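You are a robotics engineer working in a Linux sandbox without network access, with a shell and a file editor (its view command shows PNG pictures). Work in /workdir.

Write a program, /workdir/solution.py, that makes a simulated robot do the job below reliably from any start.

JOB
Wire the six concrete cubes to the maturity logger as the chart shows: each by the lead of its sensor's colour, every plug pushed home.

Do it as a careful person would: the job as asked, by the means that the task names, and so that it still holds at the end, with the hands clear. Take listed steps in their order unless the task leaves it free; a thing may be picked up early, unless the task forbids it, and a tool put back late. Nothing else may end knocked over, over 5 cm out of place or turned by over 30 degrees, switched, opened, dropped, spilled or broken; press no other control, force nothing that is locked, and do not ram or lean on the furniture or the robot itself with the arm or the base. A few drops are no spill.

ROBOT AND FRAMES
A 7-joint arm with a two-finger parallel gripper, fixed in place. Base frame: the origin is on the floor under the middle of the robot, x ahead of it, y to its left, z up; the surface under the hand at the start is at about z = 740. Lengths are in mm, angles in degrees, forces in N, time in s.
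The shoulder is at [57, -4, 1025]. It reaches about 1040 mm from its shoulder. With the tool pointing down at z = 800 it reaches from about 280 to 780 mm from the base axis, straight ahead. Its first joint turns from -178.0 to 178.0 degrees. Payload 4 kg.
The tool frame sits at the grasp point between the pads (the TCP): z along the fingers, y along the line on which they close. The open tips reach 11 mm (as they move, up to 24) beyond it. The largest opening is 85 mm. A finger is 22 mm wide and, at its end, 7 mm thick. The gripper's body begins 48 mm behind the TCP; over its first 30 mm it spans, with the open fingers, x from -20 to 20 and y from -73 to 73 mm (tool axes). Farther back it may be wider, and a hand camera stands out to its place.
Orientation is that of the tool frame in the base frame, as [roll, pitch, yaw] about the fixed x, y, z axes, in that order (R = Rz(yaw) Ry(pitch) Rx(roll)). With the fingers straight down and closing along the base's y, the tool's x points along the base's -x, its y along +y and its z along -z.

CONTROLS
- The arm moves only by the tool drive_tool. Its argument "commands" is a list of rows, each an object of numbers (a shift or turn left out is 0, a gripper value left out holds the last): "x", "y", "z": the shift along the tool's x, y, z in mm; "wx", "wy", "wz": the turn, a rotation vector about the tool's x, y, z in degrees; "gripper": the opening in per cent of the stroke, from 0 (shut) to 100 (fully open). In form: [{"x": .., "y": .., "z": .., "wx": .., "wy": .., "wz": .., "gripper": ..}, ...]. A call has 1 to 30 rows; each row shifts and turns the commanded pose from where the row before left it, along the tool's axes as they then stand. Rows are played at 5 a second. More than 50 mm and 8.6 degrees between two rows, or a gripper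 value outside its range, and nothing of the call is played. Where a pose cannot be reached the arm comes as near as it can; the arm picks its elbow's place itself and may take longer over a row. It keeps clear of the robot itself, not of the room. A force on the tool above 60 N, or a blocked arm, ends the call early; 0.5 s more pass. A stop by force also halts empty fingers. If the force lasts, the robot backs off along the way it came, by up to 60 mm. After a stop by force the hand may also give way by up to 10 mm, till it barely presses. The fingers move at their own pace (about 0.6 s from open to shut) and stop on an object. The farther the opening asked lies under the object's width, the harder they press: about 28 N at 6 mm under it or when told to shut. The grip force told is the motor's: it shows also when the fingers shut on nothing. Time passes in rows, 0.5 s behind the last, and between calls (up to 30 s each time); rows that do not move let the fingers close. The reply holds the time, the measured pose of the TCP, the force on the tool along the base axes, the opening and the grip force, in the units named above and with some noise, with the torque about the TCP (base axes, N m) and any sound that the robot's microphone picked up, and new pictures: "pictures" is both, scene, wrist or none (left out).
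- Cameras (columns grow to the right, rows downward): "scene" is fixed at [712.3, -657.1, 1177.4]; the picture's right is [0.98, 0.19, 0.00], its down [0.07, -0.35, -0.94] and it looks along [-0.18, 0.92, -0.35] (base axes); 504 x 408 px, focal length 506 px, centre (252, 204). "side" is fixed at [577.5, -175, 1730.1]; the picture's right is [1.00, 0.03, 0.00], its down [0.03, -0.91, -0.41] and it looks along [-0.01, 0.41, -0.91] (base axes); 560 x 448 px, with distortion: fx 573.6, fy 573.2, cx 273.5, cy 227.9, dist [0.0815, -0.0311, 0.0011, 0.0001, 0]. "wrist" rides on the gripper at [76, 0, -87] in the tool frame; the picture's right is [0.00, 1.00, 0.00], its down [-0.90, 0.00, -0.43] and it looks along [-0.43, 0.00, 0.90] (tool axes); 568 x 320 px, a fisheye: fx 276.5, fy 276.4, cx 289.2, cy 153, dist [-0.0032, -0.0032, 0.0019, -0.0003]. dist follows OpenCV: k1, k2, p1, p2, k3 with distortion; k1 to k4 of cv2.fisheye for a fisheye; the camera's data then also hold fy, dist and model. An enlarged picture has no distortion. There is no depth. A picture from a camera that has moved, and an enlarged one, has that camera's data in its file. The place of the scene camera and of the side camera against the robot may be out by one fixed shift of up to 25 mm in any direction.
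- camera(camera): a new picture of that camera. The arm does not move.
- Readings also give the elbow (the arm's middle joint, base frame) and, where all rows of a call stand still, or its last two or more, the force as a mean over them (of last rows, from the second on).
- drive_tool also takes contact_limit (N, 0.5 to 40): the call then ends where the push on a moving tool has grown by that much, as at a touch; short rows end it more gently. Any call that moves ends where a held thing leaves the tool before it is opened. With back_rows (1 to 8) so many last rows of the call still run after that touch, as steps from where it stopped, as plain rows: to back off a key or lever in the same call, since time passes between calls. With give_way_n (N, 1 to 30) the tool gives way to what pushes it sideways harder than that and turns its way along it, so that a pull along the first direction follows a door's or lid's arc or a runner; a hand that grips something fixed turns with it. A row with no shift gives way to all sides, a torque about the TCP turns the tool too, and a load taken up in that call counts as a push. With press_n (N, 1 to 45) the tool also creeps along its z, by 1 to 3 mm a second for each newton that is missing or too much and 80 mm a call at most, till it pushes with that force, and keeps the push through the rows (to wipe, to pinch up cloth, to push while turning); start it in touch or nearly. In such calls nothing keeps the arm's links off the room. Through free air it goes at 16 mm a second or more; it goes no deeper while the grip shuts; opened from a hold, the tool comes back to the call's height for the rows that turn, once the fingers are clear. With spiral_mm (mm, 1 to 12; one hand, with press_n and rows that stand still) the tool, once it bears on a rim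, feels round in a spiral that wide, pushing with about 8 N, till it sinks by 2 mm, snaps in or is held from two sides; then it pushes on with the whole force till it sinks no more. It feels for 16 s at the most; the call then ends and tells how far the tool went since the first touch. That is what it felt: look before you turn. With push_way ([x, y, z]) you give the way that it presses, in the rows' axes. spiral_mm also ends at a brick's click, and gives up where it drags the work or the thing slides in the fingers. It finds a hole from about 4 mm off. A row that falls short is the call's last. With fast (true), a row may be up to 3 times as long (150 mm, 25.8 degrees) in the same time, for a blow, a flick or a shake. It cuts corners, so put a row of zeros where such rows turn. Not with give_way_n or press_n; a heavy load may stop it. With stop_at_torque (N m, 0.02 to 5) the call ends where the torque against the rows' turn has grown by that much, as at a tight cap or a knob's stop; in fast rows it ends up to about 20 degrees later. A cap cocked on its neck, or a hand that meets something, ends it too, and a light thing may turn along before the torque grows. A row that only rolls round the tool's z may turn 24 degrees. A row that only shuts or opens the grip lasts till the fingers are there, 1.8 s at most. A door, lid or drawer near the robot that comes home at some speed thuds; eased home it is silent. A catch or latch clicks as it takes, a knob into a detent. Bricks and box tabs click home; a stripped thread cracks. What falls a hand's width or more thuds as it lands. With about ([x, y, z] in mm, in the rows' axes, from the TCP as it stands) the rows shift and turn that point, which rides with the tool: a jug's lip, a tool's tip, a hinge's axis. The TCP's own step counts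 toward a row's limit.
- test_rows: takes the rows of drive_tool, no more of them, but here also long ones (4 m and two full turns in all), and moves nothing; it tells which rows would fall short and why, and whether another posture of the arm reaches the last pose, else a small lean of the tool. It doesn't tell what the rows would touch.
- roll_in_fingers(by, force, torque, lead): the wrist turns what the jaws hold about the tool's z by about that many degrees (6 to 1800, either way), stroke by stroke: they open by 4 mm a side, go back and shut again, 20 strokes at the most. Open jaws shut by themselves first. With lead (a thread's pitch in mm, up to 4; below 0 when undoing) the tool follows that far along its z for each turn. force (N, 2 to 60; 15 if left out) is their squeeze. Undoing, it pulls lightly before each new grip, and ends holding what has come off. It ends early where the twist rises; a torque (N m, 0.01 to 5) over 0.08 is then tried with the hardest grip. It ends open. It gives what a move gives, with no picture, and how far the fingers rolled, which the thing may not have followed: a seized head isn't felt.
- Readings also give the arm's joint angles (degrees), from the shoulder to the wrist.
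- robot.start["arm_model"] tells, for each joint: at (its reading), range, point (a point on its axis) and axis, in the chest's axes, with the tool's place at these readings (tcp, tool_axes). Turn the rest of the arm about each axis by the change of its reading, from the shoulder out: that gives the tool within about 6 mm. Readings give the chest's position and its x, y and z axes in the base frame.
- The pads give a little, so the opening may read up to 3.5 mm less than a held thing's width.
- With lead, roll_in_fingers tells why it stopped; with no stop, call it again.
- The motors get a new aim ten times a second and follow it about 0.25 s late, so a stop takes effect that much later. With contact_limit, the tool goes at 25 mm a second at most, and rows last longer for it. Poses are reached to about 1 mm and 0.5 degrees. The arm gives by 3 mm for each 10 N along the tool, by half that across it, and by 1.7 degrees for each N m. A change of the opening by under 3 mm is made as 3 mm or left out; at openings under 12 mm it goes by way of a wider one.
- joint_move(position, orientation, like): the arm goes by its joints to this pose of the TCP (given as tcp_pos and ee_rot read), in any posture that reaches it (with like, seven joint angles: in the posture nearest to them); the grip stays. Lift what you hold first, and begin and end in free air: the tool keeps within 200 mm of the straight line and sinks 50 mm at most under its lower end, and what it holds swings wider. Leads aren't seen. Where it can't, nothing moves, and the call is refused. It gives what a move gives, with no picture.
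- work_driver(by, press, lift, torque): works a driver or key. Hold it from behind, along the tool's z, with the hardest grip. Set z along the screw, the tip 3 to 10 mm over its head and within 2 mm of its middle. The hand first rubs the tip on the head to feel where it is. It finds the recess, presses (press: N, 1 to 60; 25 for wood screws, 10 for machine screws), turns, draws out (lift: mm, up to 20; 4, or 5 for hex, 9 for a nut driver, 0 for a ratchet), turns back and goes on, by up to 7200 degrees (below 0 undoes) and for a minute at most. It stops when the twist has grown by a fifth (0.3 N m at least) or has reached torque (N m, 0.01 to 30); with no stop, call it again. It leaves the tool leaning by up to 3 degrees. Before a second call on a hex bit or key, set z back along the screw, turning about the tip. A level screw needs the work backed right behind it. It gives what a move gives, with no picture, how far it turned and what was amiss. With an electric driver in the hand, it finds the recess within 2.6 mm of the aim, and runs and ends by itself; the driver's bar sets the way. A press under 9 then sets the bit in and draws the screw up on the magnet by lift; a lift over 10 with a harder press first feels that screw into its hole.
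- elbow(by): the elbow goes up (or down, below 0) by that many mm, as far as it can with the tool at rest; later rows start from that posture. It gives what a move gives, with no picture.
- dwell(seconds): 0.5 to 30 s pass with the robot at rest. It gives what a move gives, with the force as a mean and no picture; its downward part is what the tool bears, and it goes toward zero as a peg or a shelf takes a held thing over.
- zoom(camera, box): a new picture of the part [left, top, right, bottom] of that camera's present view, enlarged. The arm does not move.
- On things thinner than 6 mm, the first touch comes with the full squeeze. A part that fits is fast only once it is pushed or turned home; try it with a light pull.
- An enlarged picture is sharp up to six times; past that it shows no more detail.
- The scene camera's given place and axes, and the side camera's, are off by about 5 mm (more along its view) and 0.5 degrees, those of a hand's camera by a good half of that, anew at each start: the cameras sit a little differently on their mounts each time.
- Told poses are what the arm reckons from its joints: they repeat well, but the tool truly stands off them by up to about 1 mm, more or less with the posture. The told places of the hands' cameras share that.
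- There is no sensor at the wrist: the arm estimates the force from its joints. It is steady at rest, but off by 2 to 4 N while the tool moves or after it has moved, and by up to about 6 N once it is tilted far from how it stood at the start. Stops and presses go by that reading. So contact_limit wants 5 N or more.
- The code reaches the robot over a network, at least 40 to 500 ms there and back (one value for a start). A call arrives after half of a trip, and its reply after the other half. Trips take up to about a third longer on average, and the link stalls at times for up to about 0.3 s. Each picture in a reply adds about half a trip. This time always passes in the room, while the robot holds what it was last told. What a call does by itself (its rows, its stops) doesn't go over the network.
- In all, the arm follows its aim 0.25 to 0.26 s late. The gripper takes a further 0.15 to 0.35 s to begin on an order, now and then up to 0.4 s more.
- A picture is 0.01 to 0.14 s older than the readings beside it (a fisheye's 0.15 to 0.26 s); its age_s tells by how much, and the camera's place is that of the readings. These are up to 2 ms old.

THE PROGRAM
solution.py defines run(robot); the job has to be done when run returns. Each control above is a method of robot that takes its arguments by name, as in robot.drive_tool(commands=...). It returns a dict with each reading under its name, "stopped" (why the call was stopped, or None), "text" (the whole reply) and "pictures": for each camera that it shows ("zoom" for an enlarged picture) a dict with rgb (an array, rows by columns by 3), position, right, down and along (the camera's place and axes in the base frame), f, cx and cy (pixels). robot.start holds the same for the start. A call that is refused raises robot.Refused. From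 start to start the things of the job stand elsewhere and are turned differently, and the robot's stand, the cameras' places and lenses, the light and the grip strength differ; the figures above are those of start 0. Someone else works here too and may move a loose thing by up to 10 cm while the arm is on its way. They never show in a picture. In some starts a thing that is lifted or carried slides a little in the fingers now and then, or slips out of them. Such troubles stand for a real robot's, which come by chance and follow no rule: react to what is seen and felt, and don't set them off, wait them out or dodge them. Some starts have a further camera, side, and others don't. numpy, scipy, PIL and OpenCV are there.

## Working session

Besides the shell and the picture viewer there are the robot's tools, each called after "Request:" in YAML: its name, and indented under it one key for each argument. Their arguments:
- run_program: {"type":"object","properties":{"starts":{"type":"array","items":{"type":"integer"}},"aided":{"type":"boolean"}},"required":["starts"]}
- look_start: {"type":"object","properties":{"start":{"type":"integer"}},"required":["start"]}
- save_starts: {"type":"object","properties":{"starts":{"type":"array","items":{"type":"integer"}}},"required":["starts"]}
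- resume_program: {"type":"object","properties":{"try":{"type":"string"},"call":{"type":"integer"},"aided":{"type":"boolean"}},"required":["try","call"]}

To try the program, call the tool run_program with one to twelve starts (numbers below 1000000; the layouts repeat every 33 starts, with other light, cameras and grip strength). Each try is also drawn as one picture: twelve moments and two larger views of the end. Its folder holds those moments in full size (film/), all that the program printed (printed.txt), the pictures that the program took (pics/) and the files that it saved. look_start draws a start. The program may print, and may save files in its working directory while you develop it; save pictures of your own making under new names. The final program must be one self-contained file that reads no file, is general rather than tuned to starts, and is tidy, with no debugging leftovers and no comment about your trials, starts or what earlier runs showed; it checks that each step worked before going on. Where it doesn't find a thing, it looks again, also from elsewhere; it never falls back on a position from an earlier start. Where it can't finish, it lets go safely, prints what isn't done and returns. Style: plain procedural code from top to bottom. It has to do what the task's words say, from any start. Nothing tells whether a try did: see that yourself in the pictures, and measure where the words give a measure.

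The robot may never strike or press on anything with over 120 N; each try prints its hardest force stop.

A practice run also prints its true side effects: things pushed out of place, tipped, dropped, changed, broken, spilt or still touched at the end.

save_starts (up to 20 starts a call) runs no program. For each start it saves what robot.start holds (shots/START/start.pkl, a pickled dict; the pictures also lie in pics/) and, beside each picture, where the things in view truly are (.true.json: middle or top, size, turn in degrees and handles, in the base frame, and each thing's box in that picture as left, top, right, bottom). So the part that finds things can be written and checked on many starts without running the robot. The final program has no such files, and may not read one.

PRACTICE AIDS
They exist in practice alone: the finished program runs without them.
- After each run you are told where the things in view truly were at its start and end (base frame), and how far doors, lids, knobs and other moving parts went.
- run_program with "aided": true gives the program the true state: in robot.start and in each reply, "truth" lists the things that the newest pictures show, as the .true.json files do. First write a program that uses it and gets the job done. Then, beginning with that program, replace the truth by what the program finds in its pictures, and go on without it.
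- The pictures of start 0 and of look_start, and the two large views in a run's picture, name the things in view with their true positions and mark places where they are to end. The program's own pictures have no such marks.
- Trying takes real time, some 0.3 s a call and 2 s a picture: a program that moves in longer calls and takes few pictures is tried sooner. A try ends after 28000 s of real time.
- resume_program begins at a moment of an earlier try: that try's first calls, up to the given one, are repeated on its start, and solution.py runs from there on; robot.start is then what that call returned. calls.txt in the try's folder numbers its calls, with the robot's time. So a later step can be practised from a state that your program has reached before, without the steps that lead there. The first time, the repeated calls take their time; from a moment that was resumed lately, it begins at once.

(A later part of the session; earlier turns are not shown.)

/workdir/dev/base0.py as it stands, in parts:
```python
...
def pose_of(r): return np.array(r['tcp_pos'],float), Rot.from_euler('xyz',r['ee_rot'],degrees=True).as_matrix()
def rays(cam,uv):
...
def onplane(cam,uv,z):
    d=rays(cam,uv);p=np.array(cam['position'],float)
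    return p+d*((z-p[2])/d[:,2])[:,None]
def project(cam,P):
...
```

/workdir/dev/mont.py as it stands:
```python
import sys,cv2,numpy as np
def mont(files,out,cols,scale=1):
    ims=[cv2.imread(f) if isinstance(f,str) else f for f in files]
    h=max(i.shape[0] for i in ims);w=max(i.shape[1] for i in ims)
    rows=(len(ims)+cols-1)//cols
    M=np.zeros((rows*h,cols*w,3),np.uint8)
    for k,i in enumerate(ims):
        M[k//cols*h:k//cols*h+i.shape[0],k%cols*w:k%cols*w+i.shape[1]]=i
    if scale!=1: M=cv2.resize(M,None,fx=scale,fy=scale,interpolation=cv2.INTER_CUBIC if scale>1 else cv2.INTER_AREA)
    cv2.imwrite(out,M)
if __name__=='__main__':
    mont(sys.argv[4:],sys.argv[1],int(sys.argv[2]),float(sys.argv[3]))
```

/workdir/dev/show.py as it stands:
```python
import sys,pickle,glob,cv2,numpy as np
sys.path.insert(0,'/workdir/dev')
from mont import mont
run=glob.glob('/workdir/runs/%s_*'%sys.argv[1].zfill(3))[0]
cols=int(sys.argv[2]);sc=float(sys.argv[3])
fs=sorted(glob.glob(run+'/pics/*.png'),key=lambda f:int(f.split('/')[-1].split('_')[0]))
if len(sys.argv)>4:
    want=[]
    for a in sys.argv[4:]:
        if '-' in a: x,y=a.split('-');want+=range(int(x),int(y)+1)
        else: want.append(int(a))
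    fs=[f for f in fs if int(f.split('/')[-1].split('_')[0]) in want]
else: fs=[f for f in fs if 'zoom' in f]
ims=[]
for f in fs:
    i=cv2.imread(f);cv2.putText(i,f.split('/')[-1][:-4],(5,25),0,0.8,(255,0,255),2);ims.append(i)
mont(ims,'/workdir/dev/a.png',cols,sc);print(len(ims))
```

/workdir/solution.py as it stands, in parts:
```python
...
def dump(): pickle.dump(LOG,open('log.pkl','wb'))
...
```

View /workdir/dev/a.png

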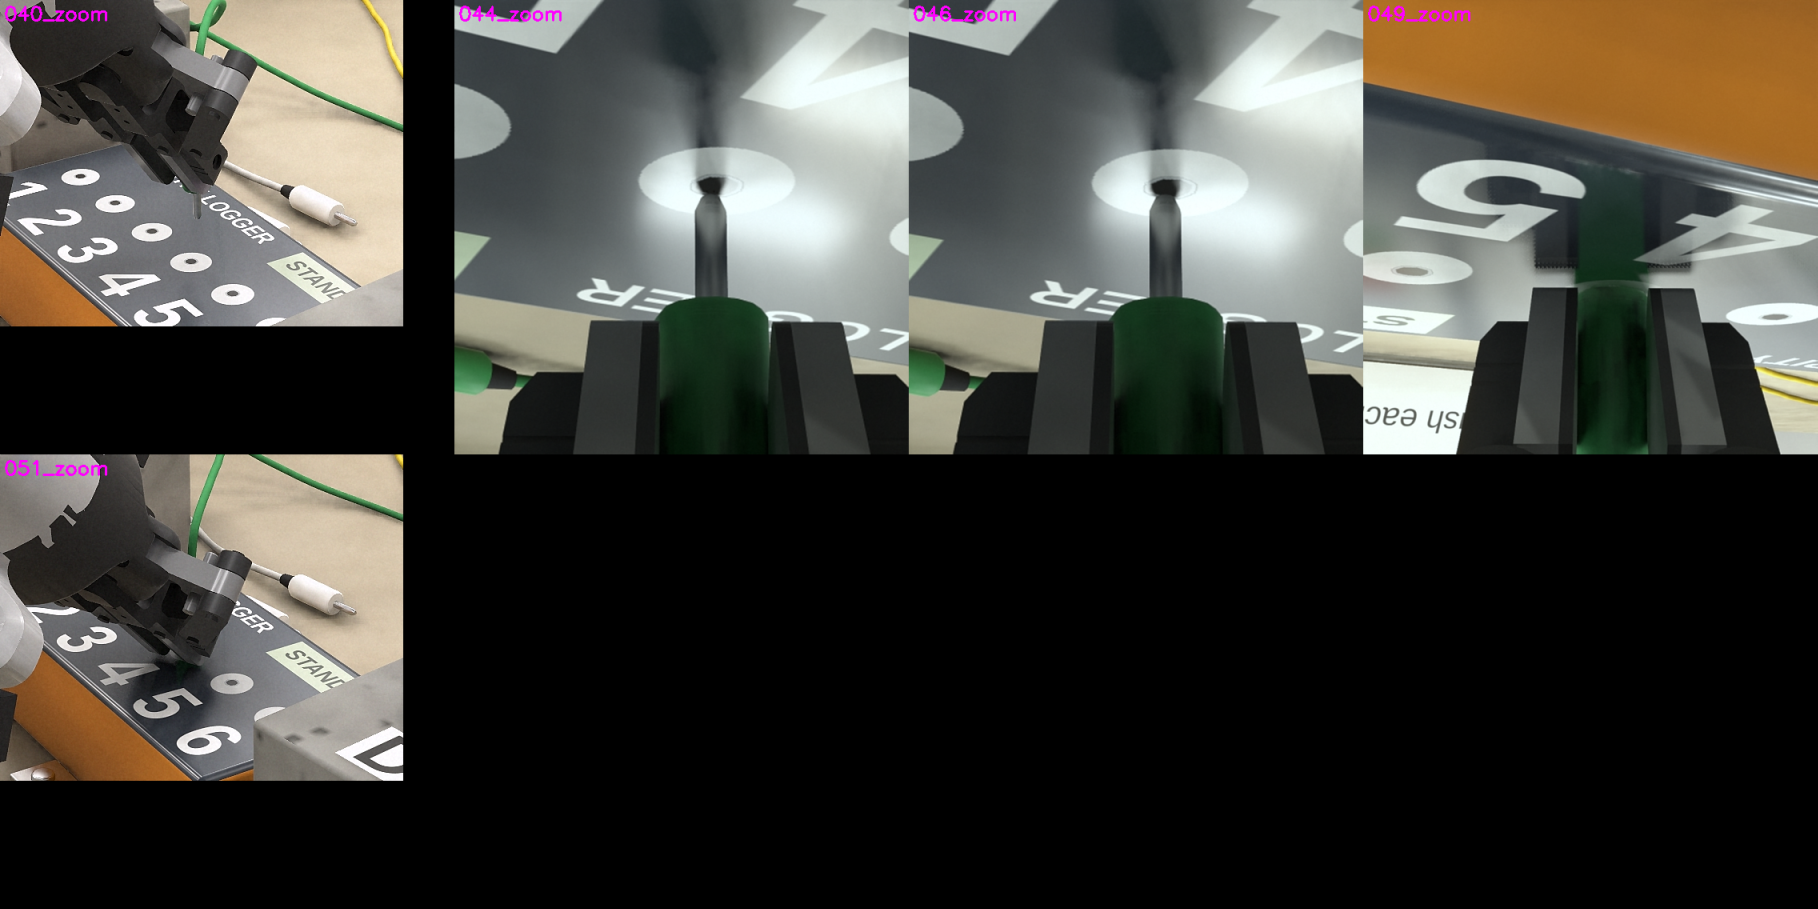

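```bash
cd /workdir; cat > dev/t1.py <<'E'
import sys;sys.path.insert(0,'dev')
from base0 import *
import glob,json
def orange_spots(cam):
    hsv=cv2.cvtColor(cv2.GaussianBlur(cam['rgb'],(3,3),0),cv2.COLOR_RGB2HSV)
    m=((hsv[...,0]>=8)&(hsv[...,0]<=20)&(hsv[...,1]>150)&(hsv[...,2]>60)).astype(np.uint8)
    m=cv2.morphologyEx(m,cv2.MORPH_OPEN,np.ones((3,3),np.uint8))
    n,lab,st,cen=cv2.connectedComponentsWithStats(m)
    out=[]
    for i in range(1,n):
        if rays(cam,cen[i])[0,2]>-0.1: continue
        p=onplane(cam,cen[i],766)[0]
        if 250<np.hypot(p[0],p[1])<850: out.append((int(st[i,4]*(np.linalg.norm(p-cam['position'])/cam['f'])**2),p[:2].round()))
    return sorted(out,key=lambda t:-t[0])[:2]
for s in sorted(int(x.split('/')[1]) for x in glob.glob('shots/*')):
    d=pickle.load(open(f'shots/{s}/start.pkl','rb'))
    th={}
    for f in glob.glob(f'shots/{s}/pics/*.true.json'):
        for t in json.load(open(f))['things']: th[(t['name'],tuple(t['centre']))]=t
    pl=np.array([t['centre'] for t in th.values() if 'plug' in t['name'] and t['name'][0] in 'wb']).mean(0)[:2]
    print(s,pl.round(),[[(a,(p-pl).round().tolist()) for a,p in orange_spots(d['pictures'][c])] for c in ('scene','wrist')])
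E
python3 dev/t1.py
```

```text
0 [615. 131.] [[(4743, [-106.0, -121.0])], [(831, [-150.0, -72.0]), (62, [-83.0, -141.0])]]
1 [577. 308.] [[(1961, [-144.0, -68.0])], [(1067, [-154.0, -68.0]), (150, [-143.0, 36.0])]]
2 [ 500. -262.] [[(4321, [-180.0, 46.0])], []]
3 [620. 122.] [[(4904, [-124.0, -98.0])], [(518, [-144.0, 45.0])]]
4 [ 514. -338.] [[(4345, [-195.0, -72.0])], [(2499, [-193.0, -31.0])]]
5 [ 416. -358.] [[(4115, [-140.0, -68.0])], []]
6 [591. 175.] [[(4987, [-116.0, -114.0])], []]
7 [ 432. -177.] [[(2006, [-136.0, -122.0])], []]
8 [622. 138.] [[(2001, [-130.0, -92.0])], []]
9 [584. 154.] [[(7350, [-74.0, -110.0])], []]
10 [567. 257.] [[(5942, [-112.0, -104.0])], [(687, [-172.0, -20.0])]]
11 [608. 161.] [[], [(578, [-194.0, -56.0]), (128, [-140.0, -109.0])]]
12 [ 438. -302.] [[(5401, [-178.0, -72.0])], [(1028, [-74.0, -40.0])]]
13 [ 453. -284.] [[], [(2553, [-187.0, 42.0]), (27, [-149.0, -44.0])]]
14 [ 469. -233.] [[(6245, [-149.0, 25.0])], []]
15 [ 480. -398.] [[(3431, [-158.0, 47.0])], []]
16 [571. 258.] [[(6227, [-81.0, -144.0])], [(193, [-101.0, -20.0])]]
17 [679. 253.] [[(5327, [-188.0, -96.0])], []]
18 [632. 283.] [[(1729, [-150.0, -82.0])], []]
19 [336. 477.] [[(6765, [20.0, -153.0])], []]
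20 [630. 114.] [[(467, [-158.0, -53.0])], []]
21 [608. 200.] [[(7501, [-78.0, -123.0])], [(2445, [-95.0, -124.0])]]
22 [ 480. -295.] [[(6945, [-130.0, 1.0])], [(653, [-68.0, 132.0])]]
23 [584. 145.] [[(5608, [-150.0, -63.0])], []]
24 [ 488. -212.] [[(6839, [-152.0, 7.0])], [(113, [-162.0, 93.0])]]
25 [612. 253.] [[(4419, [-134.0, -145.0])], [(1347, [-136.0, -133.0])]]
26 [ 487. -210.] [[(121, [-151.0, -68.0]), (30, [-150.0, 18.0])], [(202, [-74.0, 98.0]), (25, [-155.0, 92.0])]]
27 [ 483. -312.] [[(696, [-156.0, 32.0])], []]
28 [563. 271.] [[(7705, [-133.0, -119.0])], []]
29 [ 445. -294.] [[(4316, [-163.0, -34.0])], []]
30 [565. 191.] [[(3188, [-50.0, -187.0])], [(187, [-95.0, -22.0])]]
31 [574. 149.] [[(5886, [-118.0, -52.0])], [(4727, [-120.0, -79.0])]]
32 [628. 210.] [[(2454, [-90.0, -181.0])], [(1667, [-118.0, -128.0])]]
33 [615. 131.] [[(7714, [-82.0, -102.0])], [(1231, [-193.0, -3.0])]]
34 [577. 308.] [[(3876, [-140.0, -84.0])], [(575, [-176.0, -46.0]), (72, [-137.0, 40.0])]]
35 [ 500. -262.] [[(3835, [-166.0, 46.0])], [(2532, [-180.0, 28.0])]]
66 [615. 131.] [[(7091, [-91.0, -98.0])], [(943, [-189.0, -11.0])]]
67 [577. 308.] [[(4465, [-113.0, -80.0])], [(1513, [-128.0, -92.0])]]
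100 [577. 308.] [[(3791, [-12.0, -84.0])], [(846, [-155.0, -68.0]), (222, [-142.0, 30.0])]]
1000 [567. 258.] [[(175, [-67.0, -180.0])], []]
```

```bash
cd /workdir; cat > dev/t2.py <<'E'
import sys;sys.path.insert(0,'dev')
from base0 import *
from mont import mont
L=pickle.load(open('runs/003_start0/log.pkl','rb'))
out=[];last=None
for t,r in L:
    if 'tcp_pos' in r: last=r
    if 'zoom' in r.get('pictures',{}) and r['pictures']['zoom']['rgb'].shape[0]==408: out.append((last,r['pictures']['zoom']))
ims=[]
for r,z in out[:2]:
    p,R=pose_of(r);im=cv2.resize(z['rgb'][...,::-1],None,fx=2,fy=2,interpolation=cv2.INTER_CUBIC)
    im=cv2.LUT(im,(255*(np.arange(256)/255)**0.6).astype(np.uint8))
    print(project(z,p+R@[0,0,23]),z['f'],np.linalg.norm(p-z['position']))
    off=np.array([1380-1136,950-568])-project(z,p+R@[0,-13,23])[0] if not ims else off
    print(off)
    def pt(q): return tuple(((project(z,p+R@np.array(q,float))[0]+off)*2).round().astype(int))
    for zz in range(20,-221,-20):
        if not ims:
            for x in range(-60,121,20): cv2.circle(im,pt([x,0,zz]),2,(0,0,255) if x and zz else (0,255,0),-1)
        else:
            for y in range(-80,81,20): cv2.circle(im,pt([0,y,zz]),2,(0,0,255) if y and zz else (0,255,0),-1)
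    ims.append(im[:,100:750])
mont(ims,'dev/a.png',2)
E
python3 dev/t2.py
```

```text
[[252.64784484 370.30628685]] 983.0 715.2765409266544
[-8.40148752  5.12425598]
[[252.87973736 370.12802268]] 983.0 716.0660374574402
[-8.40148752  5.12425598]
```

View /workdir/dev/a.png

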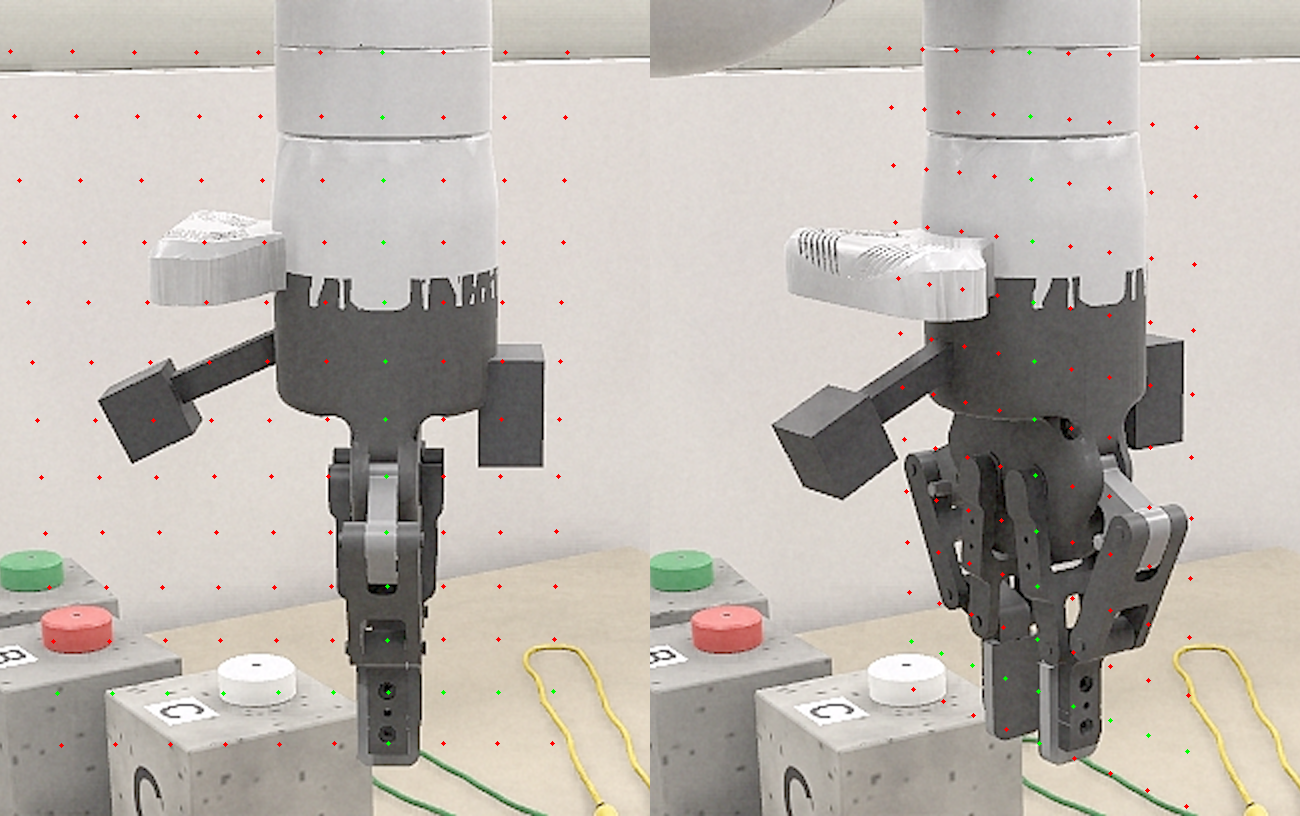

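```bash
cd /workdir; cat > dev/p1_core.py <<'E'
"""Wire six concrete cubes to the maturity logger as its chart shows."""
import cv2
import numpy as np
from scipy.optimize import least_squares, linear_sum_assignment
from scipy.spatial.transform import Rotation

# Sizes of the things on the bench, in mm.
BENCH_Z = 740.0
LOGGER_TOP = BENCH_Z + 52
CUBE_SIDE = 100.0
CUBE_TOP = BENCH_Z + CUBE_SIDE
SENSOR_TOP = CUBE_TOP + 14
SENSOR_RADIUS = 18.0
RING_RADIUS = 8.5
SOCKET_PITCH = 32.0
PLUG_RADIUS = 6.0
PLUG_Z = BENCH_Z + PLUG_RADIUS
UP = np.array([0.0, 0.0, 1.0])
CAMERA_PLACE = np.array([76.0, 0.0, -87.0])


# ---------------------------------------------------------------- geometry

def wrap(degrees):
    return (degrees + 180.0) % 360.0 - 180.0


def heading(vector):
    vector = np.asarray(vector, float)
    return np.degrees(np.arctan2(vector[..., 1], vector[..., 0]))


def level(degrees):
    """The horizontal unit vector with this heading."""
    angle = np.radians(degrees)
    return np.stack([np.cos(angle), np.sin(angle), np.zeros_like(angle)], -1)


def hand_axes(pose):
    """The tool's axes for poses [x, y, z, facing, tilt, roll].

    The camera's side of the hand points to the heading 'facing'; 'tilt' swings the
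    fingers towards that heading and 'roll' leans the hand sideways about it.
    """
    pose = np.asarray(pose, float)
    angles = np.stack([pose[..., 3], pose[..., 5], -pose[..., 4]], -1)
    return Rotation.from_euler("ZXY", angles, degrees=True).as_matrix() * [1, -1, -1]


def pose_with(point, place, facing, tilt, roll=0.0):
    """The poses that put a point given in the tool's frame at a place."""
    angles = np.stack(np.broadcast_arrays(facing, tilt, roll), -1).astype(float)
    pose = np.concatenate([np.zeros_like(angles), angles], -1)
    pose[..., :3] = place - (hand_axes(pose) @ np.asarray(point, float)[..., None])[..., 0]
    return pose


def shifted(pose, by):
    pose = np.array(pose, float)
    pose[..., :3] += by
    return pose


def present_pose(job):
    reading = job["reading"]
    axes = Rotation.from_euler("xyz", reading["ee_rot"], degrees=True).as_matrix()
    facing, roll, pitch = Rotation.from_matrix(axes * [1, -1, -1]).as_euler("ZXY", degrees=True)
    return np.array([*reading["tcp_pos"], facing, -pitch, roll])


def to_bench(job, points):
    """Base frame to bench frame: along the row of sockets, away from the robot, up."""
    return (np.asarray(points, float) - job["origin"]) @ job["bench"]


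def from_bench(job, points):
    return np.asarray(points, float) @ job["bench"].T + job["origin"]


# ---------------------------------------------------------------- pictures

def camera_axes(picture):
    return np.array([picture["right"], picture["down"], picture["along"]], float).T


def project(picture, points):
    """The pixels at which points show."""
    seen = (np.asarray(points, float) - picture["position"]) @ camera_axes(picture)
    off_axis = np.maximum(np.hypot(seen[..., 0], seen[..., 1]), 1e-9)
    if picture.get("model") == "fisheye":
        scale = np.arctan2(off_axis, seen[..., 2]) / off_axis
    else:
        scale = 1 / np.maximum(seen[..., 2], 1e-3)
    return seen[..., :2] * (scale * picture["f"])[..., None] + [picture["cx"], picture["cy"]]


def sight_lines(picture, pixels):
    flat = (np.asarray(pixels, float) - [picture["cx"], picture["cy"]]) / picture["f"]
    if picture.get("model") == "fisheye":
        angle = np.maximum(np.linalg.norm(flat, axis=-1, keepdims=True), 1e-9)
        lines = np.concatenate([flat * np.sin(angle) / angle, np.cos(angle)], -1)
    else:
        lines = np.concatenate([flat, np.ones_like(flat[..., :1])], -1)
    lines = lines @ camera_axes(picture).T
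    return lines / np.linalg.norm(lines, axis=-1, keepdims=True)


def at_height(picture, pixels, z):
    """The points at height z that show at these pixels."""
    lines = sight_lines(picture, pixels)
    return picture["position"] + lines * (z - picture["position"][2]) / lines[..., 2:]


def sample(picture, points, image=None):
    """The picture's colours at a grid of points; NaN outside the picture."""
    pixels = (project(picture, points) - 0.5).astype(np.float32)
    image = picture["rgb"] if image is None else image
    return cv2.remap(image.astype(np.float32), pixels[..., 0], pixels[..., 1], cv2.INTER_LINEAR,
                     borderMode=cv2.BORDER_CONSTANT, borderValue=(np.nan,) * 4)


def plane_grid(centre, right, down, half_width, half_height, step):
    """A grid of points on a plane, in rows and columns like a picture of it."""
    across = np.arange(-round(half_width / step), round(half_width / step) + 1) * step
    along = np.arange(-round(half_height / step), round(half_height / step) + 1) * step
    return centre + across[None, :, None] * right + along[:, None, None] * down


def top_grid(centre, half, step, facing=0.0):
    return plane_grid(centre, level(facing), level(facing - 90), half, half, step)


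def corrected(picture, error):
    """The picture with the hand camera's mounting error taken out."""
    axes = camera_axes(picture)
    turned = axes @ Rotation.from_rotvec(error[3:], degrees=True).as_matrix()
    return dict(picture, position=np.array(picture["position"]) + axes @ error[:3],
                right=turned[:, 0], down=turned[:, 1], along=turned[:, 2])


def close_up(job, centre, radius):
    """An enlarged picture, by the hand camera, of a ball round a place."""
    lens, pose = job["lens"], present_pose(job)
    axes = hand_axes(pose)
    in_tool = (np.asarray(centre, float) - pose[:3]) @ axes
    column, row = project(lens, in_tool)
    half = lens["f"] * np.arctan(radius / np.linalg.norm(in_tool - lens["position"]))
    height, width = lens["rgb"].shape[:2]
    half = min(max(half, 30.0), height / 2)
    column, row = np.clip(column, half, width - half), np.clip(row, half, height - half)
    box = [float(v) for v in (column - half, row - half, column + half, row + half)]
    picture = job["robot"].zoom(camera="wrist", box=box)["pictures"]["zoom"]
    return corrected(picture, job["camera error"])


def lens_in_tool(job):
    """The hand camera's plain picture, with its place and axes in the tool's frame."""
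    picture, pose = job["reading"]["pictures"]["wrist"], present_pose(job)
    axes = hand_axes(pose)
    lens = dict(picture, position=(np.array(picture["position"]) - pose[:3]) @ axes)
    for name in ("right", "down", "along"):
        lens[name] = np.array(picture[name]) @ axes
    return lens


# ---------------------------------------------------------------- reach and room

def arm_sizes(start):
    model = start["arm_model"]
    points = np.array(model["point"]) + start["chest position"]
    tcp = np.array(model["tcp"]) + start["chest position"]
    return {"shoulder": np.array([points[0, 0], points[0, 1], points[1, 2]]),
            "upper": np.linalg.norm(points[3] - points[1]),
            "fore": np.linalg.norm(points[5] - points[3]),
            "hand": np.linalg.norm(tcp - points[5]),
            "range": np.array(model["range"])}


def posture(job, poses):
    """The joint angles for poses with the elbow up, and their least distance from a limit."""
    arm, poses = job["arm"], np.atleast_2d(poses)
    axes = hand_axes(poses)
    wrist = poses[:, :3] - arm["hand"] * axes[:, :, 2] - arm["shoulder"]
    span, upper, fore = np.linalg.norm(wrist, axis=1), arm["upper"], arm["fore"]
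    bend = np.arccos(np.clip((span ** 2 - upper ** 2 - fore ** 2) / (2 * upper * fore), -1, 1))
    lean = np.arccos(wrist[:, 2] / span) - np.arctan2(fore * np.sin(bend), upper + fore * np.cos(bend))
    swing = np.arctan2(wrist[:, 1], wrist[:, 0])
    forearm = Rotation.from_euler("ZY", np.c_[swing, lean + bend]).as_matrix()
    rest = forearm.transpose(0, 2, 1) @ axes * [-1, -1, 1]
    joints = np.degrees(np.c_[swing, lean, 0 * swing, bend, -np.arctan2(rest[:, 1, 2], rest[:, 0, 2]),
                              np.arccos(np.clip(rest[:, 2, 2], -1, 1)), -np.arctan2(rest[:, 2, 1], -rest[:, 2, 0])])
    spare = np.minimum(joints - arm["range"][:, 0], arm["range"][:, 1] - joints).min(1)
    return joints, np.minimum.reduce([spare, joints[:, 3] - 15, joints[:, 5] - 15])


def hand_balls(opening):
    """Balls [x, y, z, radius] in the tool's frame that cover the hand."""
    inner = opening / 2
    balls = [(x, inner + 3.5, z, 3.5) for x in (-7.5, 0, 7.5) for z in (19.5, 12, 4, -4, -11)]
    balls += [(x, inner + 10, z, 4) for x in (-6, 6) for z in (13, 4, -5)]
    for part in np.linspace(0, 1, 6):
        balls += [(x, (inner + 20) * (1 - part) + 61 * part, -20 - 42 * part, 7) for x in (-8, 8)]
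        balls += [(x, (inner + 6) * (1 - part) + 14 * part, -20 - 45 * part, 7) for x in (-13, 13)]
    balls += [(0, 45, -70, 14), (0, 22, -72, 20)]
    balls += [(-45, 9, z, 11) for z in (-74, -86, -98)] + [(60, 30, -154, 20)]
    balls += [(x, -y, z, radius) for x, y, z, radius in balls]
    balls += [(80, 0, -84, 19), (55, 0, -99, 10), (60, 0, -154, 20)]
    balls += [(27 * np.cos(a), 27 * np.sin(a), -94, 11) for a in np.arange(12) * np.pi / 6]
    balls += [(0, 0, z, 42) for z in range(-125, -280, -30)] + [(0, 0, -310, 60)]
    return np.array(balls, float)


def block(centre, facing, size, lean=0.0):
    """An obstacle: a box with its middle, its axes and half its size."""
    axes = Rotation.from_euler("ZX", [facing, -lean], degrees=True).as_matrix()
    return np.asarray(centre, float), axes, np.asarray(size, float) / 2


def room_for(points, radii, blocks):
    """The least gap between each set of balls and the obstacles."""
    gap = np.full(points.shape[:-2], np.inf)
    for centre, axes, half in blocks:
        beyond = np.abs((points - centre) @ axes) - half
        distance = np.linalg.norm(np.maximum(beyond, 0), axis=-1) + np.minimum(beyond.max(-1), 0)
        gap = np.minimum(gap, (distance - radii).min(-1))
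    return gap


def hand_room(job, poses, opening):
    """For each pose, the hand's gap to the things on the bench and to the bench itself."""
    poses, balls = np.atleast_2d(poses), hand_balls(opening)
    points = poses[:, None, :3] + balls[:, :3] @ hand_axes(poses).transpose(0, 2, 1)
    gap = room_for(points, balls[:, 3], job["obstacles"].values())
    behind_pads = balls[:, 2] < -15
    above_bench = (points[:, behind_pads, 2] - balls[behind_pads, 3]).min(1) - BENCH_Z
    return np.minimum(gap, above_bench)


# ---------------------------------------------------------------- moving

def note(job, reading):
    job["reading"] = reading
    return reading


def line_of_poses(job, start, goal, step=40.0, turn=7.5):
    """Poses along a straight line; the wrist turns the way round that its last joint allows."""
    bearings = heading(np.array([start[:3], goal[:3]]) - job["arm"]["shoulder"])
    change = goal - start
    change[3] = wrap(goal[3] - bearings[1]) - wrap(start[3] - bearings[0]) + wrap(bearings[1] - bearings[0])
    count = max(np.linalg.norm(change[:3]) / step, (np.linalg.norm(change[3:5]) + abs(change[5])) / turn, 1)
    return start + np.linspace(0, 1, int(np.ceil(count)) + 1)[1:, None] * change


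def rows_through(start, poses):
    poses = np.vstack([start, poses])
    axes = hand_axes(poses)
    back = axes[:-1].transpose(0, 2, 1)
    shifts = (back @ np.diff(poses[:, :3], axis=0)[:, :, None])[:, :, 0]
    turns = Rotation.from_matrix(back @ axes[1:]).as_rotvec(degrees=True)
    return [dict(zip(("x", "y", "z", "wx", "wy", "wz"), map(float, row))) for row in np.c_[shifts, turns]]


def miss(job, goal):
    """How far the hand is from a pose, with a degree counted as 2 mm."""
    pose = present_pose(job)
    angle = Rotation.from_matrix(hand_axes(pose).T @ hand_axes(goal)).magnitude()
    return np.linalg.norm(pose[:3] - goal[:3]) + 2 * np.degrees(angle)


def follow(job, poses, opening=None, **options):
    """Drive through the poses; True if nothing stopped the arm."""
    rows = rows_through(present_pose(job), poses) + [{"x": 0.0}]
    if opening is not None:
        rows[0]["gripper"] = float(opening / 0.85)
    for first in range(0, len(rows), 30):
        if note(job, job["robot"].drive_tool(commands=rows[first:first + 30], **options))["stopped"]:
            return False
    return True


def go(job, goal, opening=None, step=40.0, **options):
    return follow(job, line_of_poses(job, present_pose(job), np.array(goal, float), step), opening, **options)


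def by_joints(job, goal):
    """Go to a pose by the joints, into the posture with the elbow up."""
    angles = Rotation.from_matrix(hand_axes(goal)).as_euler("xyz", degrees=True)
    try:
        note(job, job["robot"].joint_move(position=goal[:3].tolist(), orientation=angles.tolist(),
                                          like=posture(job, goal)[0][0].tolist()))
    except job["robot"].Refused:
        return False
    return miss(job, goal) < 8
E
cat > dev/e4.py <<'E'

def orange_places(start):
    found = []
    for picture in start["pictures"].values():
        hsv = cv2.cvtColor(cv2.GaussianBlur(picture["rgb"], (3, 3), 0), cv2.COLOR_RGB2HSV)
        mask = cv2.morphologyEx(cv2.inRange(hsv, (8, 150, 60), (20, 255, 255)), cv2.MORPH_OPEN, np.ones((3, 3)))
        count, _, stats, middles = cv2.connectedComponentsWithStats(mask)
        for i in range(1, count):
            if sight_lines(picture, middles[i])[2] < -0.1:
                place = at_height(picture, middles[i], (BENCH_Z + LOGGER_TOP) / 2)
                area = stats[i, 4] * (np.linalg.norm(place - picture["position"]) / picture["f"]) ** 2
                if 250 < np.hypot(*place[:2]) < 850:
                    found.append((area, place))
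    return [place for _, place in sorted(found, key=lambda item: -item[0])]

def socket_row(picture, centre):
    grid = top_grid(np.array([*centre[:2], LOGGER_TOP]), 260, 1.0)
    grey = np.nan_to_num(sample(picture, grid).mean(2))
    radius = np.hypot(*np.mgrid[-13:14, -13:14])
    ring = cv2.GaussianBlur(((radius > 2.5) & (radius < RING_RADIUS)).astype(np.float32), (0, 0), 0.8)
    match = np.pad(cv2.matchTemplate(grey, ring, cv2.TM_CCOEFF_NORMED), 13)
    match = cv2.dilate(np.clip(match, 0, 1), np.ones((3, 3)))
    best = (0, None, None)
    for angle in np.arange(0, 180, 1.5):
        total = 0
        for k in np.arange(6) - 2.5:
            shift = k * SOCKET_PITCH * level(-angle)[:2]
            total = total + np.roll(match, -np.round(shift[::-1]).astype(int), (0, 1))
        if total.max() > best[0]:
            best = (total.max(), grid.reshape(-1, 3)[total.argmax()], angle)
    return best[0] / 6, best[1], best[2]

def view_pose(job, target, distance, facings, slopes):
    facing, slope = [a.ravel() for a in np.meshgrid(facings, slopes)]
    aim = CAMERA_PLACE + distance * np.array([-np.sin(np.radians(15)), 0, np.cos(np.radians(15))])
    poses = pose_with(aim, target, facing, slope + 15)
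    spare = posture(job, poses)[1]
    cost = np.abs(slope) + 0.1 * np.abs(wrap(facing - facings[0])) + 3 * np.maximum(15 - spare, 0)
    return poses[cost.argmin()]

import pickle
def run(robot):
    job = {"robot": robot, "reading": robot.start, "arm": arm_sizes(robot.start), "camera error": np.zeros(6), "obstacles": {}}
    job["lens"] = lens_in_tool(job)
    data = {}
    def keep(tag, pic):
        data[tag] = dict(pic, pose=present_pose(job)); return pic
    def mv(p):
        go(job, p); print('mv', p.round(), round(miss(job, p), 1), job['reading']['t'], posture(job, p)[0].round(), job['reading']['joint angles'])
    place = orange_places(robot.start)[0]
    place = place + 50 * level(heading(place))
    p = view_pose(job, place, 380, [heading(place)], np.arange(-10, 40, 5))
    print(by_joints(job, p), job['reading']['t'])
    pic = keep('over', close_up(job, place, 300))
    q, centre, angle = socket_row(pic, place)
    if level(angle + 90) @ centre < 0: angle += 180
    job['origin'] = centre * [1, 1, 0]; job['bench'] = np.c_[level(angle), level(angle + 90), UP]
    print('logger', q, centre, angle, 'robot at', to_bench(job, job['arm']['shoulder']))
    data['frame'] = (centre, angle)
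    b = heading(centre)
    for i, (f, s, d) in enumerate([(0, 0, 230), (-100, 0, 220), (100, 0, 220), (0, 30, 220), (0, -30, 230)]):
        mv(view_pose(job, centre, d, [b + f], [s])); keep('log%d' % i, close_up(job, centre, 105))
    for i, u in enumerate((-300, 300)):
        t = from_bench(job, [u, 0, SENSOR_TOP])
        mv(view_pose(job, t, 320, [angle + 90], np.arange(0, 50, 5))); keep('row%d' % i, close_up(job, t, 200))
    for i, u in enumerate((-425, -300, -180, 180, 300, 425)):
        t = from_bench(job, [u, 10, SENSOR_TOP])
        mv(view_pose(job, t, 220, [heading(t)], np.arange(0, 60, 5))); keep('cube%d' % i, close_up(job, t, 100))
    for i, (u, v) in enumerate(((0, 170), (-100, 120), (100, 120))):
        t = from_bench(job, [u, v, PLUG_Z])
        mv(view_pose(job, t, 260 if i else 380, [heading(t)], np.arange(0, 50, 5))); keep('plugs%d' % i, close_up(job, t, 120 if i else 220))
    t = from_bench(job, [0, 400, 880])
    mv(view_pose(job, t, 420, [angle + 90], [50, 55, 60])); keep('chart', close_up(job, t, 280))
    pickle.dump(data, open('data.pkl', 'wb'))
E
cat dev/p1_core.py dev/e4.py > solution.py
```

```text
(no output)
```

Request:
run_program:
  starts: [5]

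```text
start 5: the program ran to its end; ended at 56 s after 36 calls; force stops 0; side effects: none; picture: runs/006_start5/film.png
truly, at the start (base frame, mm): green probe lead middle [497.0, -102.0, 743.0]; green probe plug middle [485.0, -280.0, 746.0], turned -178.0 degrees; green probe plug middle [521.0, -274.0, 746.0], turned -176.0 degrees; red probe lead middle [520.0, -561.0, 743.0]; red probe plug middle [480.0, -388.0, 746.0], turned -172.0 degrees; red probe plug middle [514.0, -385.0, 746.0], turned -177.0 degrees; white probe lead middle [433.0, -110.0, 742.0]; white probe plug middle [398.0, -283.0, 746.0], turned 174.0 degrees; white probe plug middle [433.0, -287.0, 746.0], turned -5.0 degrees; blue probe lead middle [430.0, -604.0, 742.0]; blue probe plug middle [398.0, -429.0, 746.0], turned 177.0 degrees; blue probe plug middle [433.0, -431.0, 746.0], turned 177.0 degrees; yellow probe lead middle [541.0, -8.0, 743.0]; yellow probe plug middle [547.0, -183.0, 746.0], turned 13.0 degrees; yellow probe plug middle [584.0, -180.0, 746.0], turned 9.0 degrees; purple probe lead middle [549.0, -637.0, 743.0]
truly, at the end (base frame, mm): green probe lead middle [497.0, -102.0, 743.0]; green probe plug middle [485.0, -280.0, 746.0], turned -178.0 degrees; green probe plug middle [521.0, -274.0, 746.0], turned -176.0 degrees; red probe lead middle [520.0, -561.0, 743.0]; red probe plug middle [480.0, -388.0, 746.0], turned -172.0 degrees; red probe plug middle [514.0, -385.0, 746.0], turned -177.0 degrees; white probe lead middle [433.0, -110.0, 742.0]; white probe plug middle [398.0, -283.0, 746.0], turned 174.0 degrees; white probe plug middle [433.0, -287.0, 746.0], turned -5.0 degrees; blue probe lead middle [430.0, -604.0, 742.0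]; blue probe plug middle [398.0, -429.0, 746.0], turned 177.0 degrees; blue probe plug middle [433.0, -431.0, 746.0], turned 177.0 degrees; yellow probe lead middle [541.0, -8.0, 743.0]; yellow probe plug middle [547.0, -183.0, 746.0], turned 13.0 degrees; yellow probe plug middle [584.0, -180.0, 746.0], turned 9.0 degrees; purple probe lead middle [549.0, -637.0, 743.0]
True 7.8
logger 0.88485056 [ 317.10084795 -365.12270863  792.        ] 270.0 robot at [-365.22270863 -257.00084795 1024.7       ]
mv [ 284. -327.  918.  -49.   15.    0.] 2.0 9.7 [[-57.  12.  -0. 122.  -4.  31.  11.]] [-60.1, 12.5, -3.1, 121.6, -3.0, 31.3, 10.2]
mv [ 361. -339.  908. -149.   15.    0.] 1.0 13.5 [[ -39.   31.   -0.   94.   16.   62. -119.]] [-16.0, 33.7, 35.6, 94.8, -4.7, 59.8, -99.1]
mv [ 285. -405.  908.   51.   15.    0.] 1.3 19.9 [[-70.  34.  -0.  89. -14.  66. 127.]] [-89.7, 38.1, -33.1, 87.9, 6.2, 64.7, 109.3]
mv [ 250. -288.  867.  -49.   45.    0.] 66.1 23.5 [[ -69.   29.   -0.  164. -163.   58. -174.]] [-133.6, 47.9, -77.9, 145.0, -58.6, -23.1, 108.0]
mv [ 330. -380.  927.  -49.  -15.    0.] 0.7 27.2 [[-54.  38.  -0.  76.   1.  80.   4.]] [-82.5, 52.5, -61.8, 75.1, -141.3, -91.6, 153.7]
mv [ 266.  -65. 1070.  360.   15.    0.] 1.1 30.1 [[-27. -24.  -0. 121.  -7.  69.  29.]] [-119.3, 39.7, -143.0, 120.5, -149.9, -79.9, 150.1]
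mv [ 180. -665. 1029.  360.   40.    0.] 326.7 32.8 [[-97.  58.  -0.  29. -40.  97.  93.]] [-109.2, 85.4, -148.4, 100.5, -110.9, -117.6, 175.5]
mv [277.  51. 970.  10.  15.   0.] 3.7 36.0 [[ 15. -18.   0. 138.   2.  45.  -5.]] [-85.1, 32.0, -131.3, 136.8, -140.5, -59.3, 122.8]
mv [277. -55. 970. -11.  15.   0.] 2.1 37.6 [[-16. -18.  -0. 138.  -2.  45.   6.]] [-101.6, 41.4, -131.0, 136.7, -135.7, -67.5, 118.3]
mv [ 283. -160.  970.  -30.   15.    0.] 1.6 39.2 [[-38.  -9.  -0. 132.  -3.  42.  11.]] [-110.3, 45.7, -121.1, 131.1, -128.0, -72.1, 118.2]
mv [ 301. -501.  970.  -59.   15.    0.] 3.0 42.0 [[-65.  27.  -0.  88.  -2.  51.   7.]] [-103.9, 59.1, -91.4, 86.1, -110.3, -82.5, 137.3]
mv [ 305. -619.  970.  -64.   15.    0.] 1.8 43.7 [[-69.  42.  -0.  61.  -2.  62.   6.]] [-95.7, 64.5, -86.4, 59.9, -106.9, -86.1, 151.1]
mv [ 304. -734.  965.  -68.   20.    0.] 1.4 45.4 [[-72.  57.  -0.  32.  -2.  71.   5.]] [-85.0, 69.6, -82.0, 30.6, -102.5, -84.2, 166.7]
mv [ 446. -335. 1022.  -37.   15.    0.] 1.9 48.8 [[-42.  19.  -0.  90.  -1.  56.   5.]] [-85.5, 52.5, -96.1, 89.1, -117.2, -84.7, 135.5]
mv [ 394. -239.  902.  -31.   15.    0.] 1.3 50.8 [[-37.  16.  -0. 121.  -3.  29.   8.]] [-88.9, 56.0, -94.1, 119.4, -108.2, -69.8, 116.8]
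mv [ 402. -428.  902.  -47.   15.    0.] 1.5 53.1 [[-52.  31.  -0.  96.  -2.  39.   7.]] [-92.4, 62.9, -86.5, 93.8, -106.0, -74.8, 131.8]
mv [ 442. -365. 1044.  360.   65.    0.] 2.2 56.2 [[-74.  24.  -0. 114. -83.  62. 133.]] [-111.1, 92.3, -121.7, 113.3, -96.5, -55.1, 175.5]
```

```bash
cd /workdir; python3 dev/show.py 6 6 0.55
```

```text
18
```

View /workdir/dev/a.png

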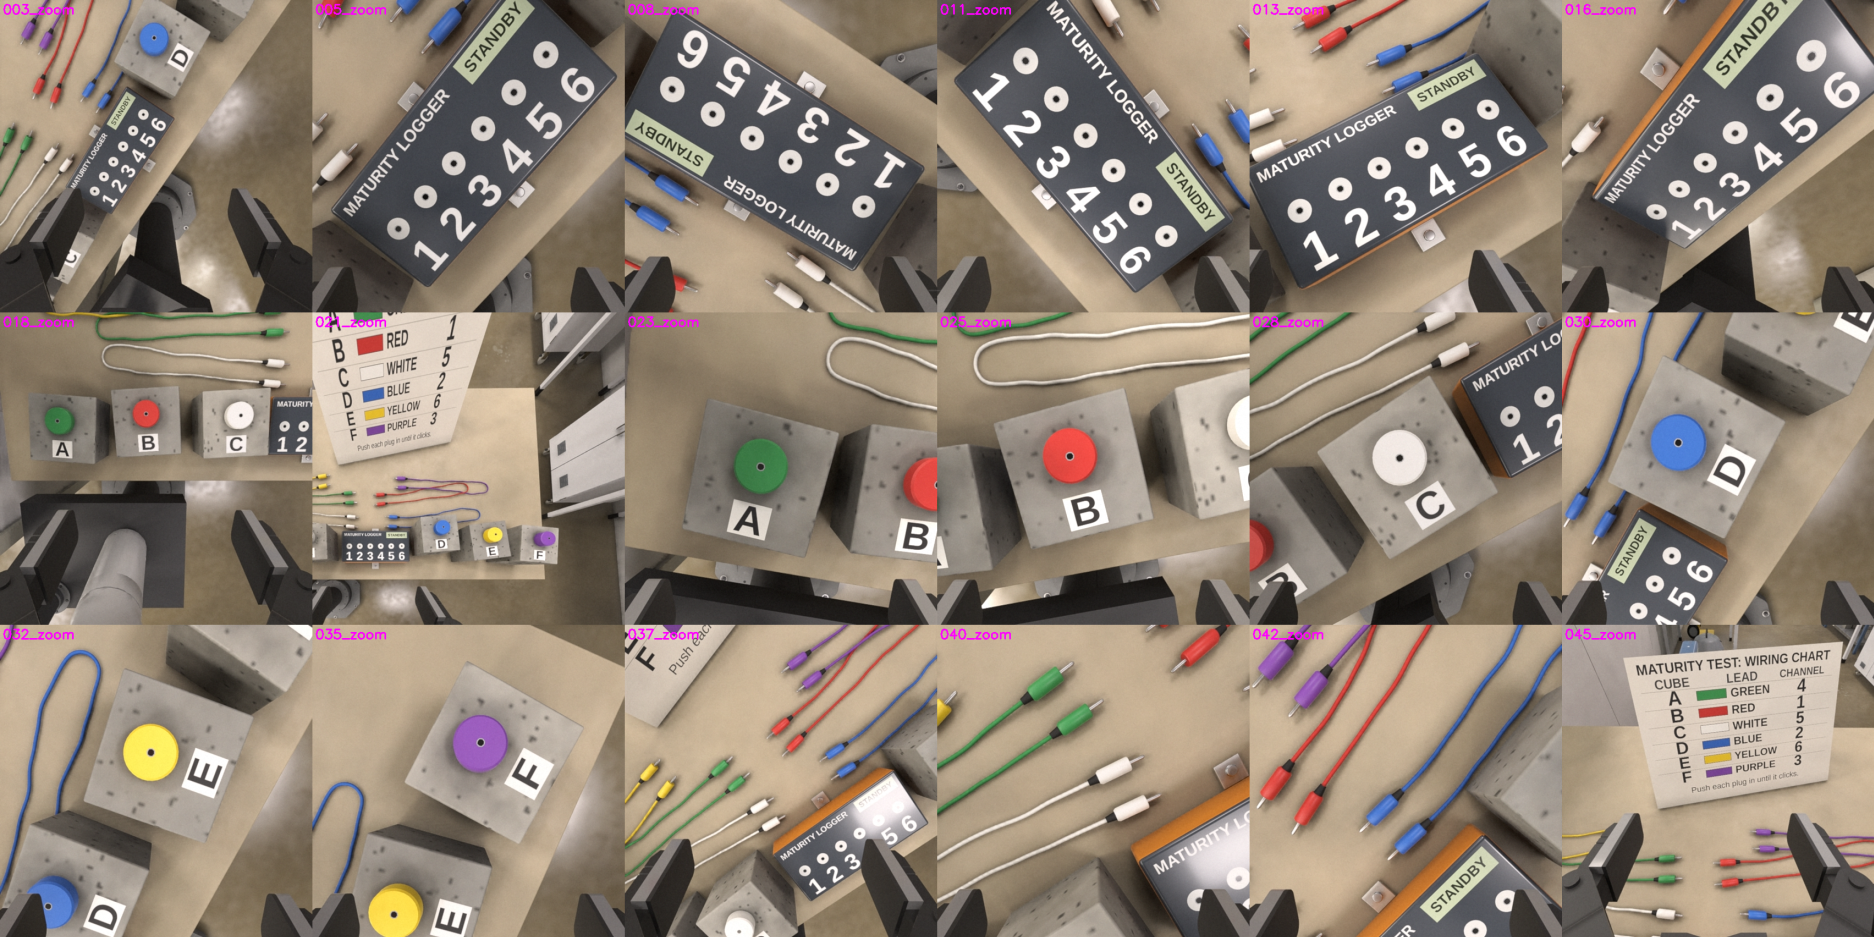

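```bash
cd /workdir; python3 - <<'E'
s=open('dev/e4.py').read()
s=s.replace("""        go(job, p); print('mv', p.round(), round(miss(job, p), 1), job['reading']['t'], posture(job, p)[0].round(), job['reading']['joint angles'])""",
"""        ok = by_joints(job, p); follow(job, present_pose(job)[None]); print('mv', ok, p.round(), round(miss(job, p), 1), job['reading']['t'], posture(job, p)[0].round(), job['reading']['joint angles'], file=log)""")
s=s.replace("    data = {}\n","    data = {}; log = open('log.txt', 'w')\n")
s=s.replace("print(by_joints(job, p), job['reading']['t'])","mv(p)")
s=s.replace("(0, 30, 220), (0, -30, 230)","(60, -25, 220), (-60, -25, 220)").replace("[b + f], [s]","[b + f], s + np.arange(-10, 31, 5)").replace("np.abs(slope) +","np.abs(slope - slopes[0]) +").replace("s + np.arange(-10, 31, 5)","s + np.array([0, 5, -5, 10, -10, 15, 20, 25])")
s=s.replace("np.arange(-10, 40, 5)","np.arange(0, 40, 5)").replace("320, [angle + 90]","320, [angle + 90, angle + 110, angle + 70, angle + 50, angle + 30]").replace("420, [angle + 90], [50, 55, 60]","420, [angle + 90, angle + 75, angle + 60], [55, 50, 45, 40]")
s=s.replace("    pickle.dump(","    log.close()\n    pickle.dump(")
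open('dev/e4.py','w').write(s)
E
cat dev/p1_core.py dev/e4.py > solution.py
```

```text
(no output)
```

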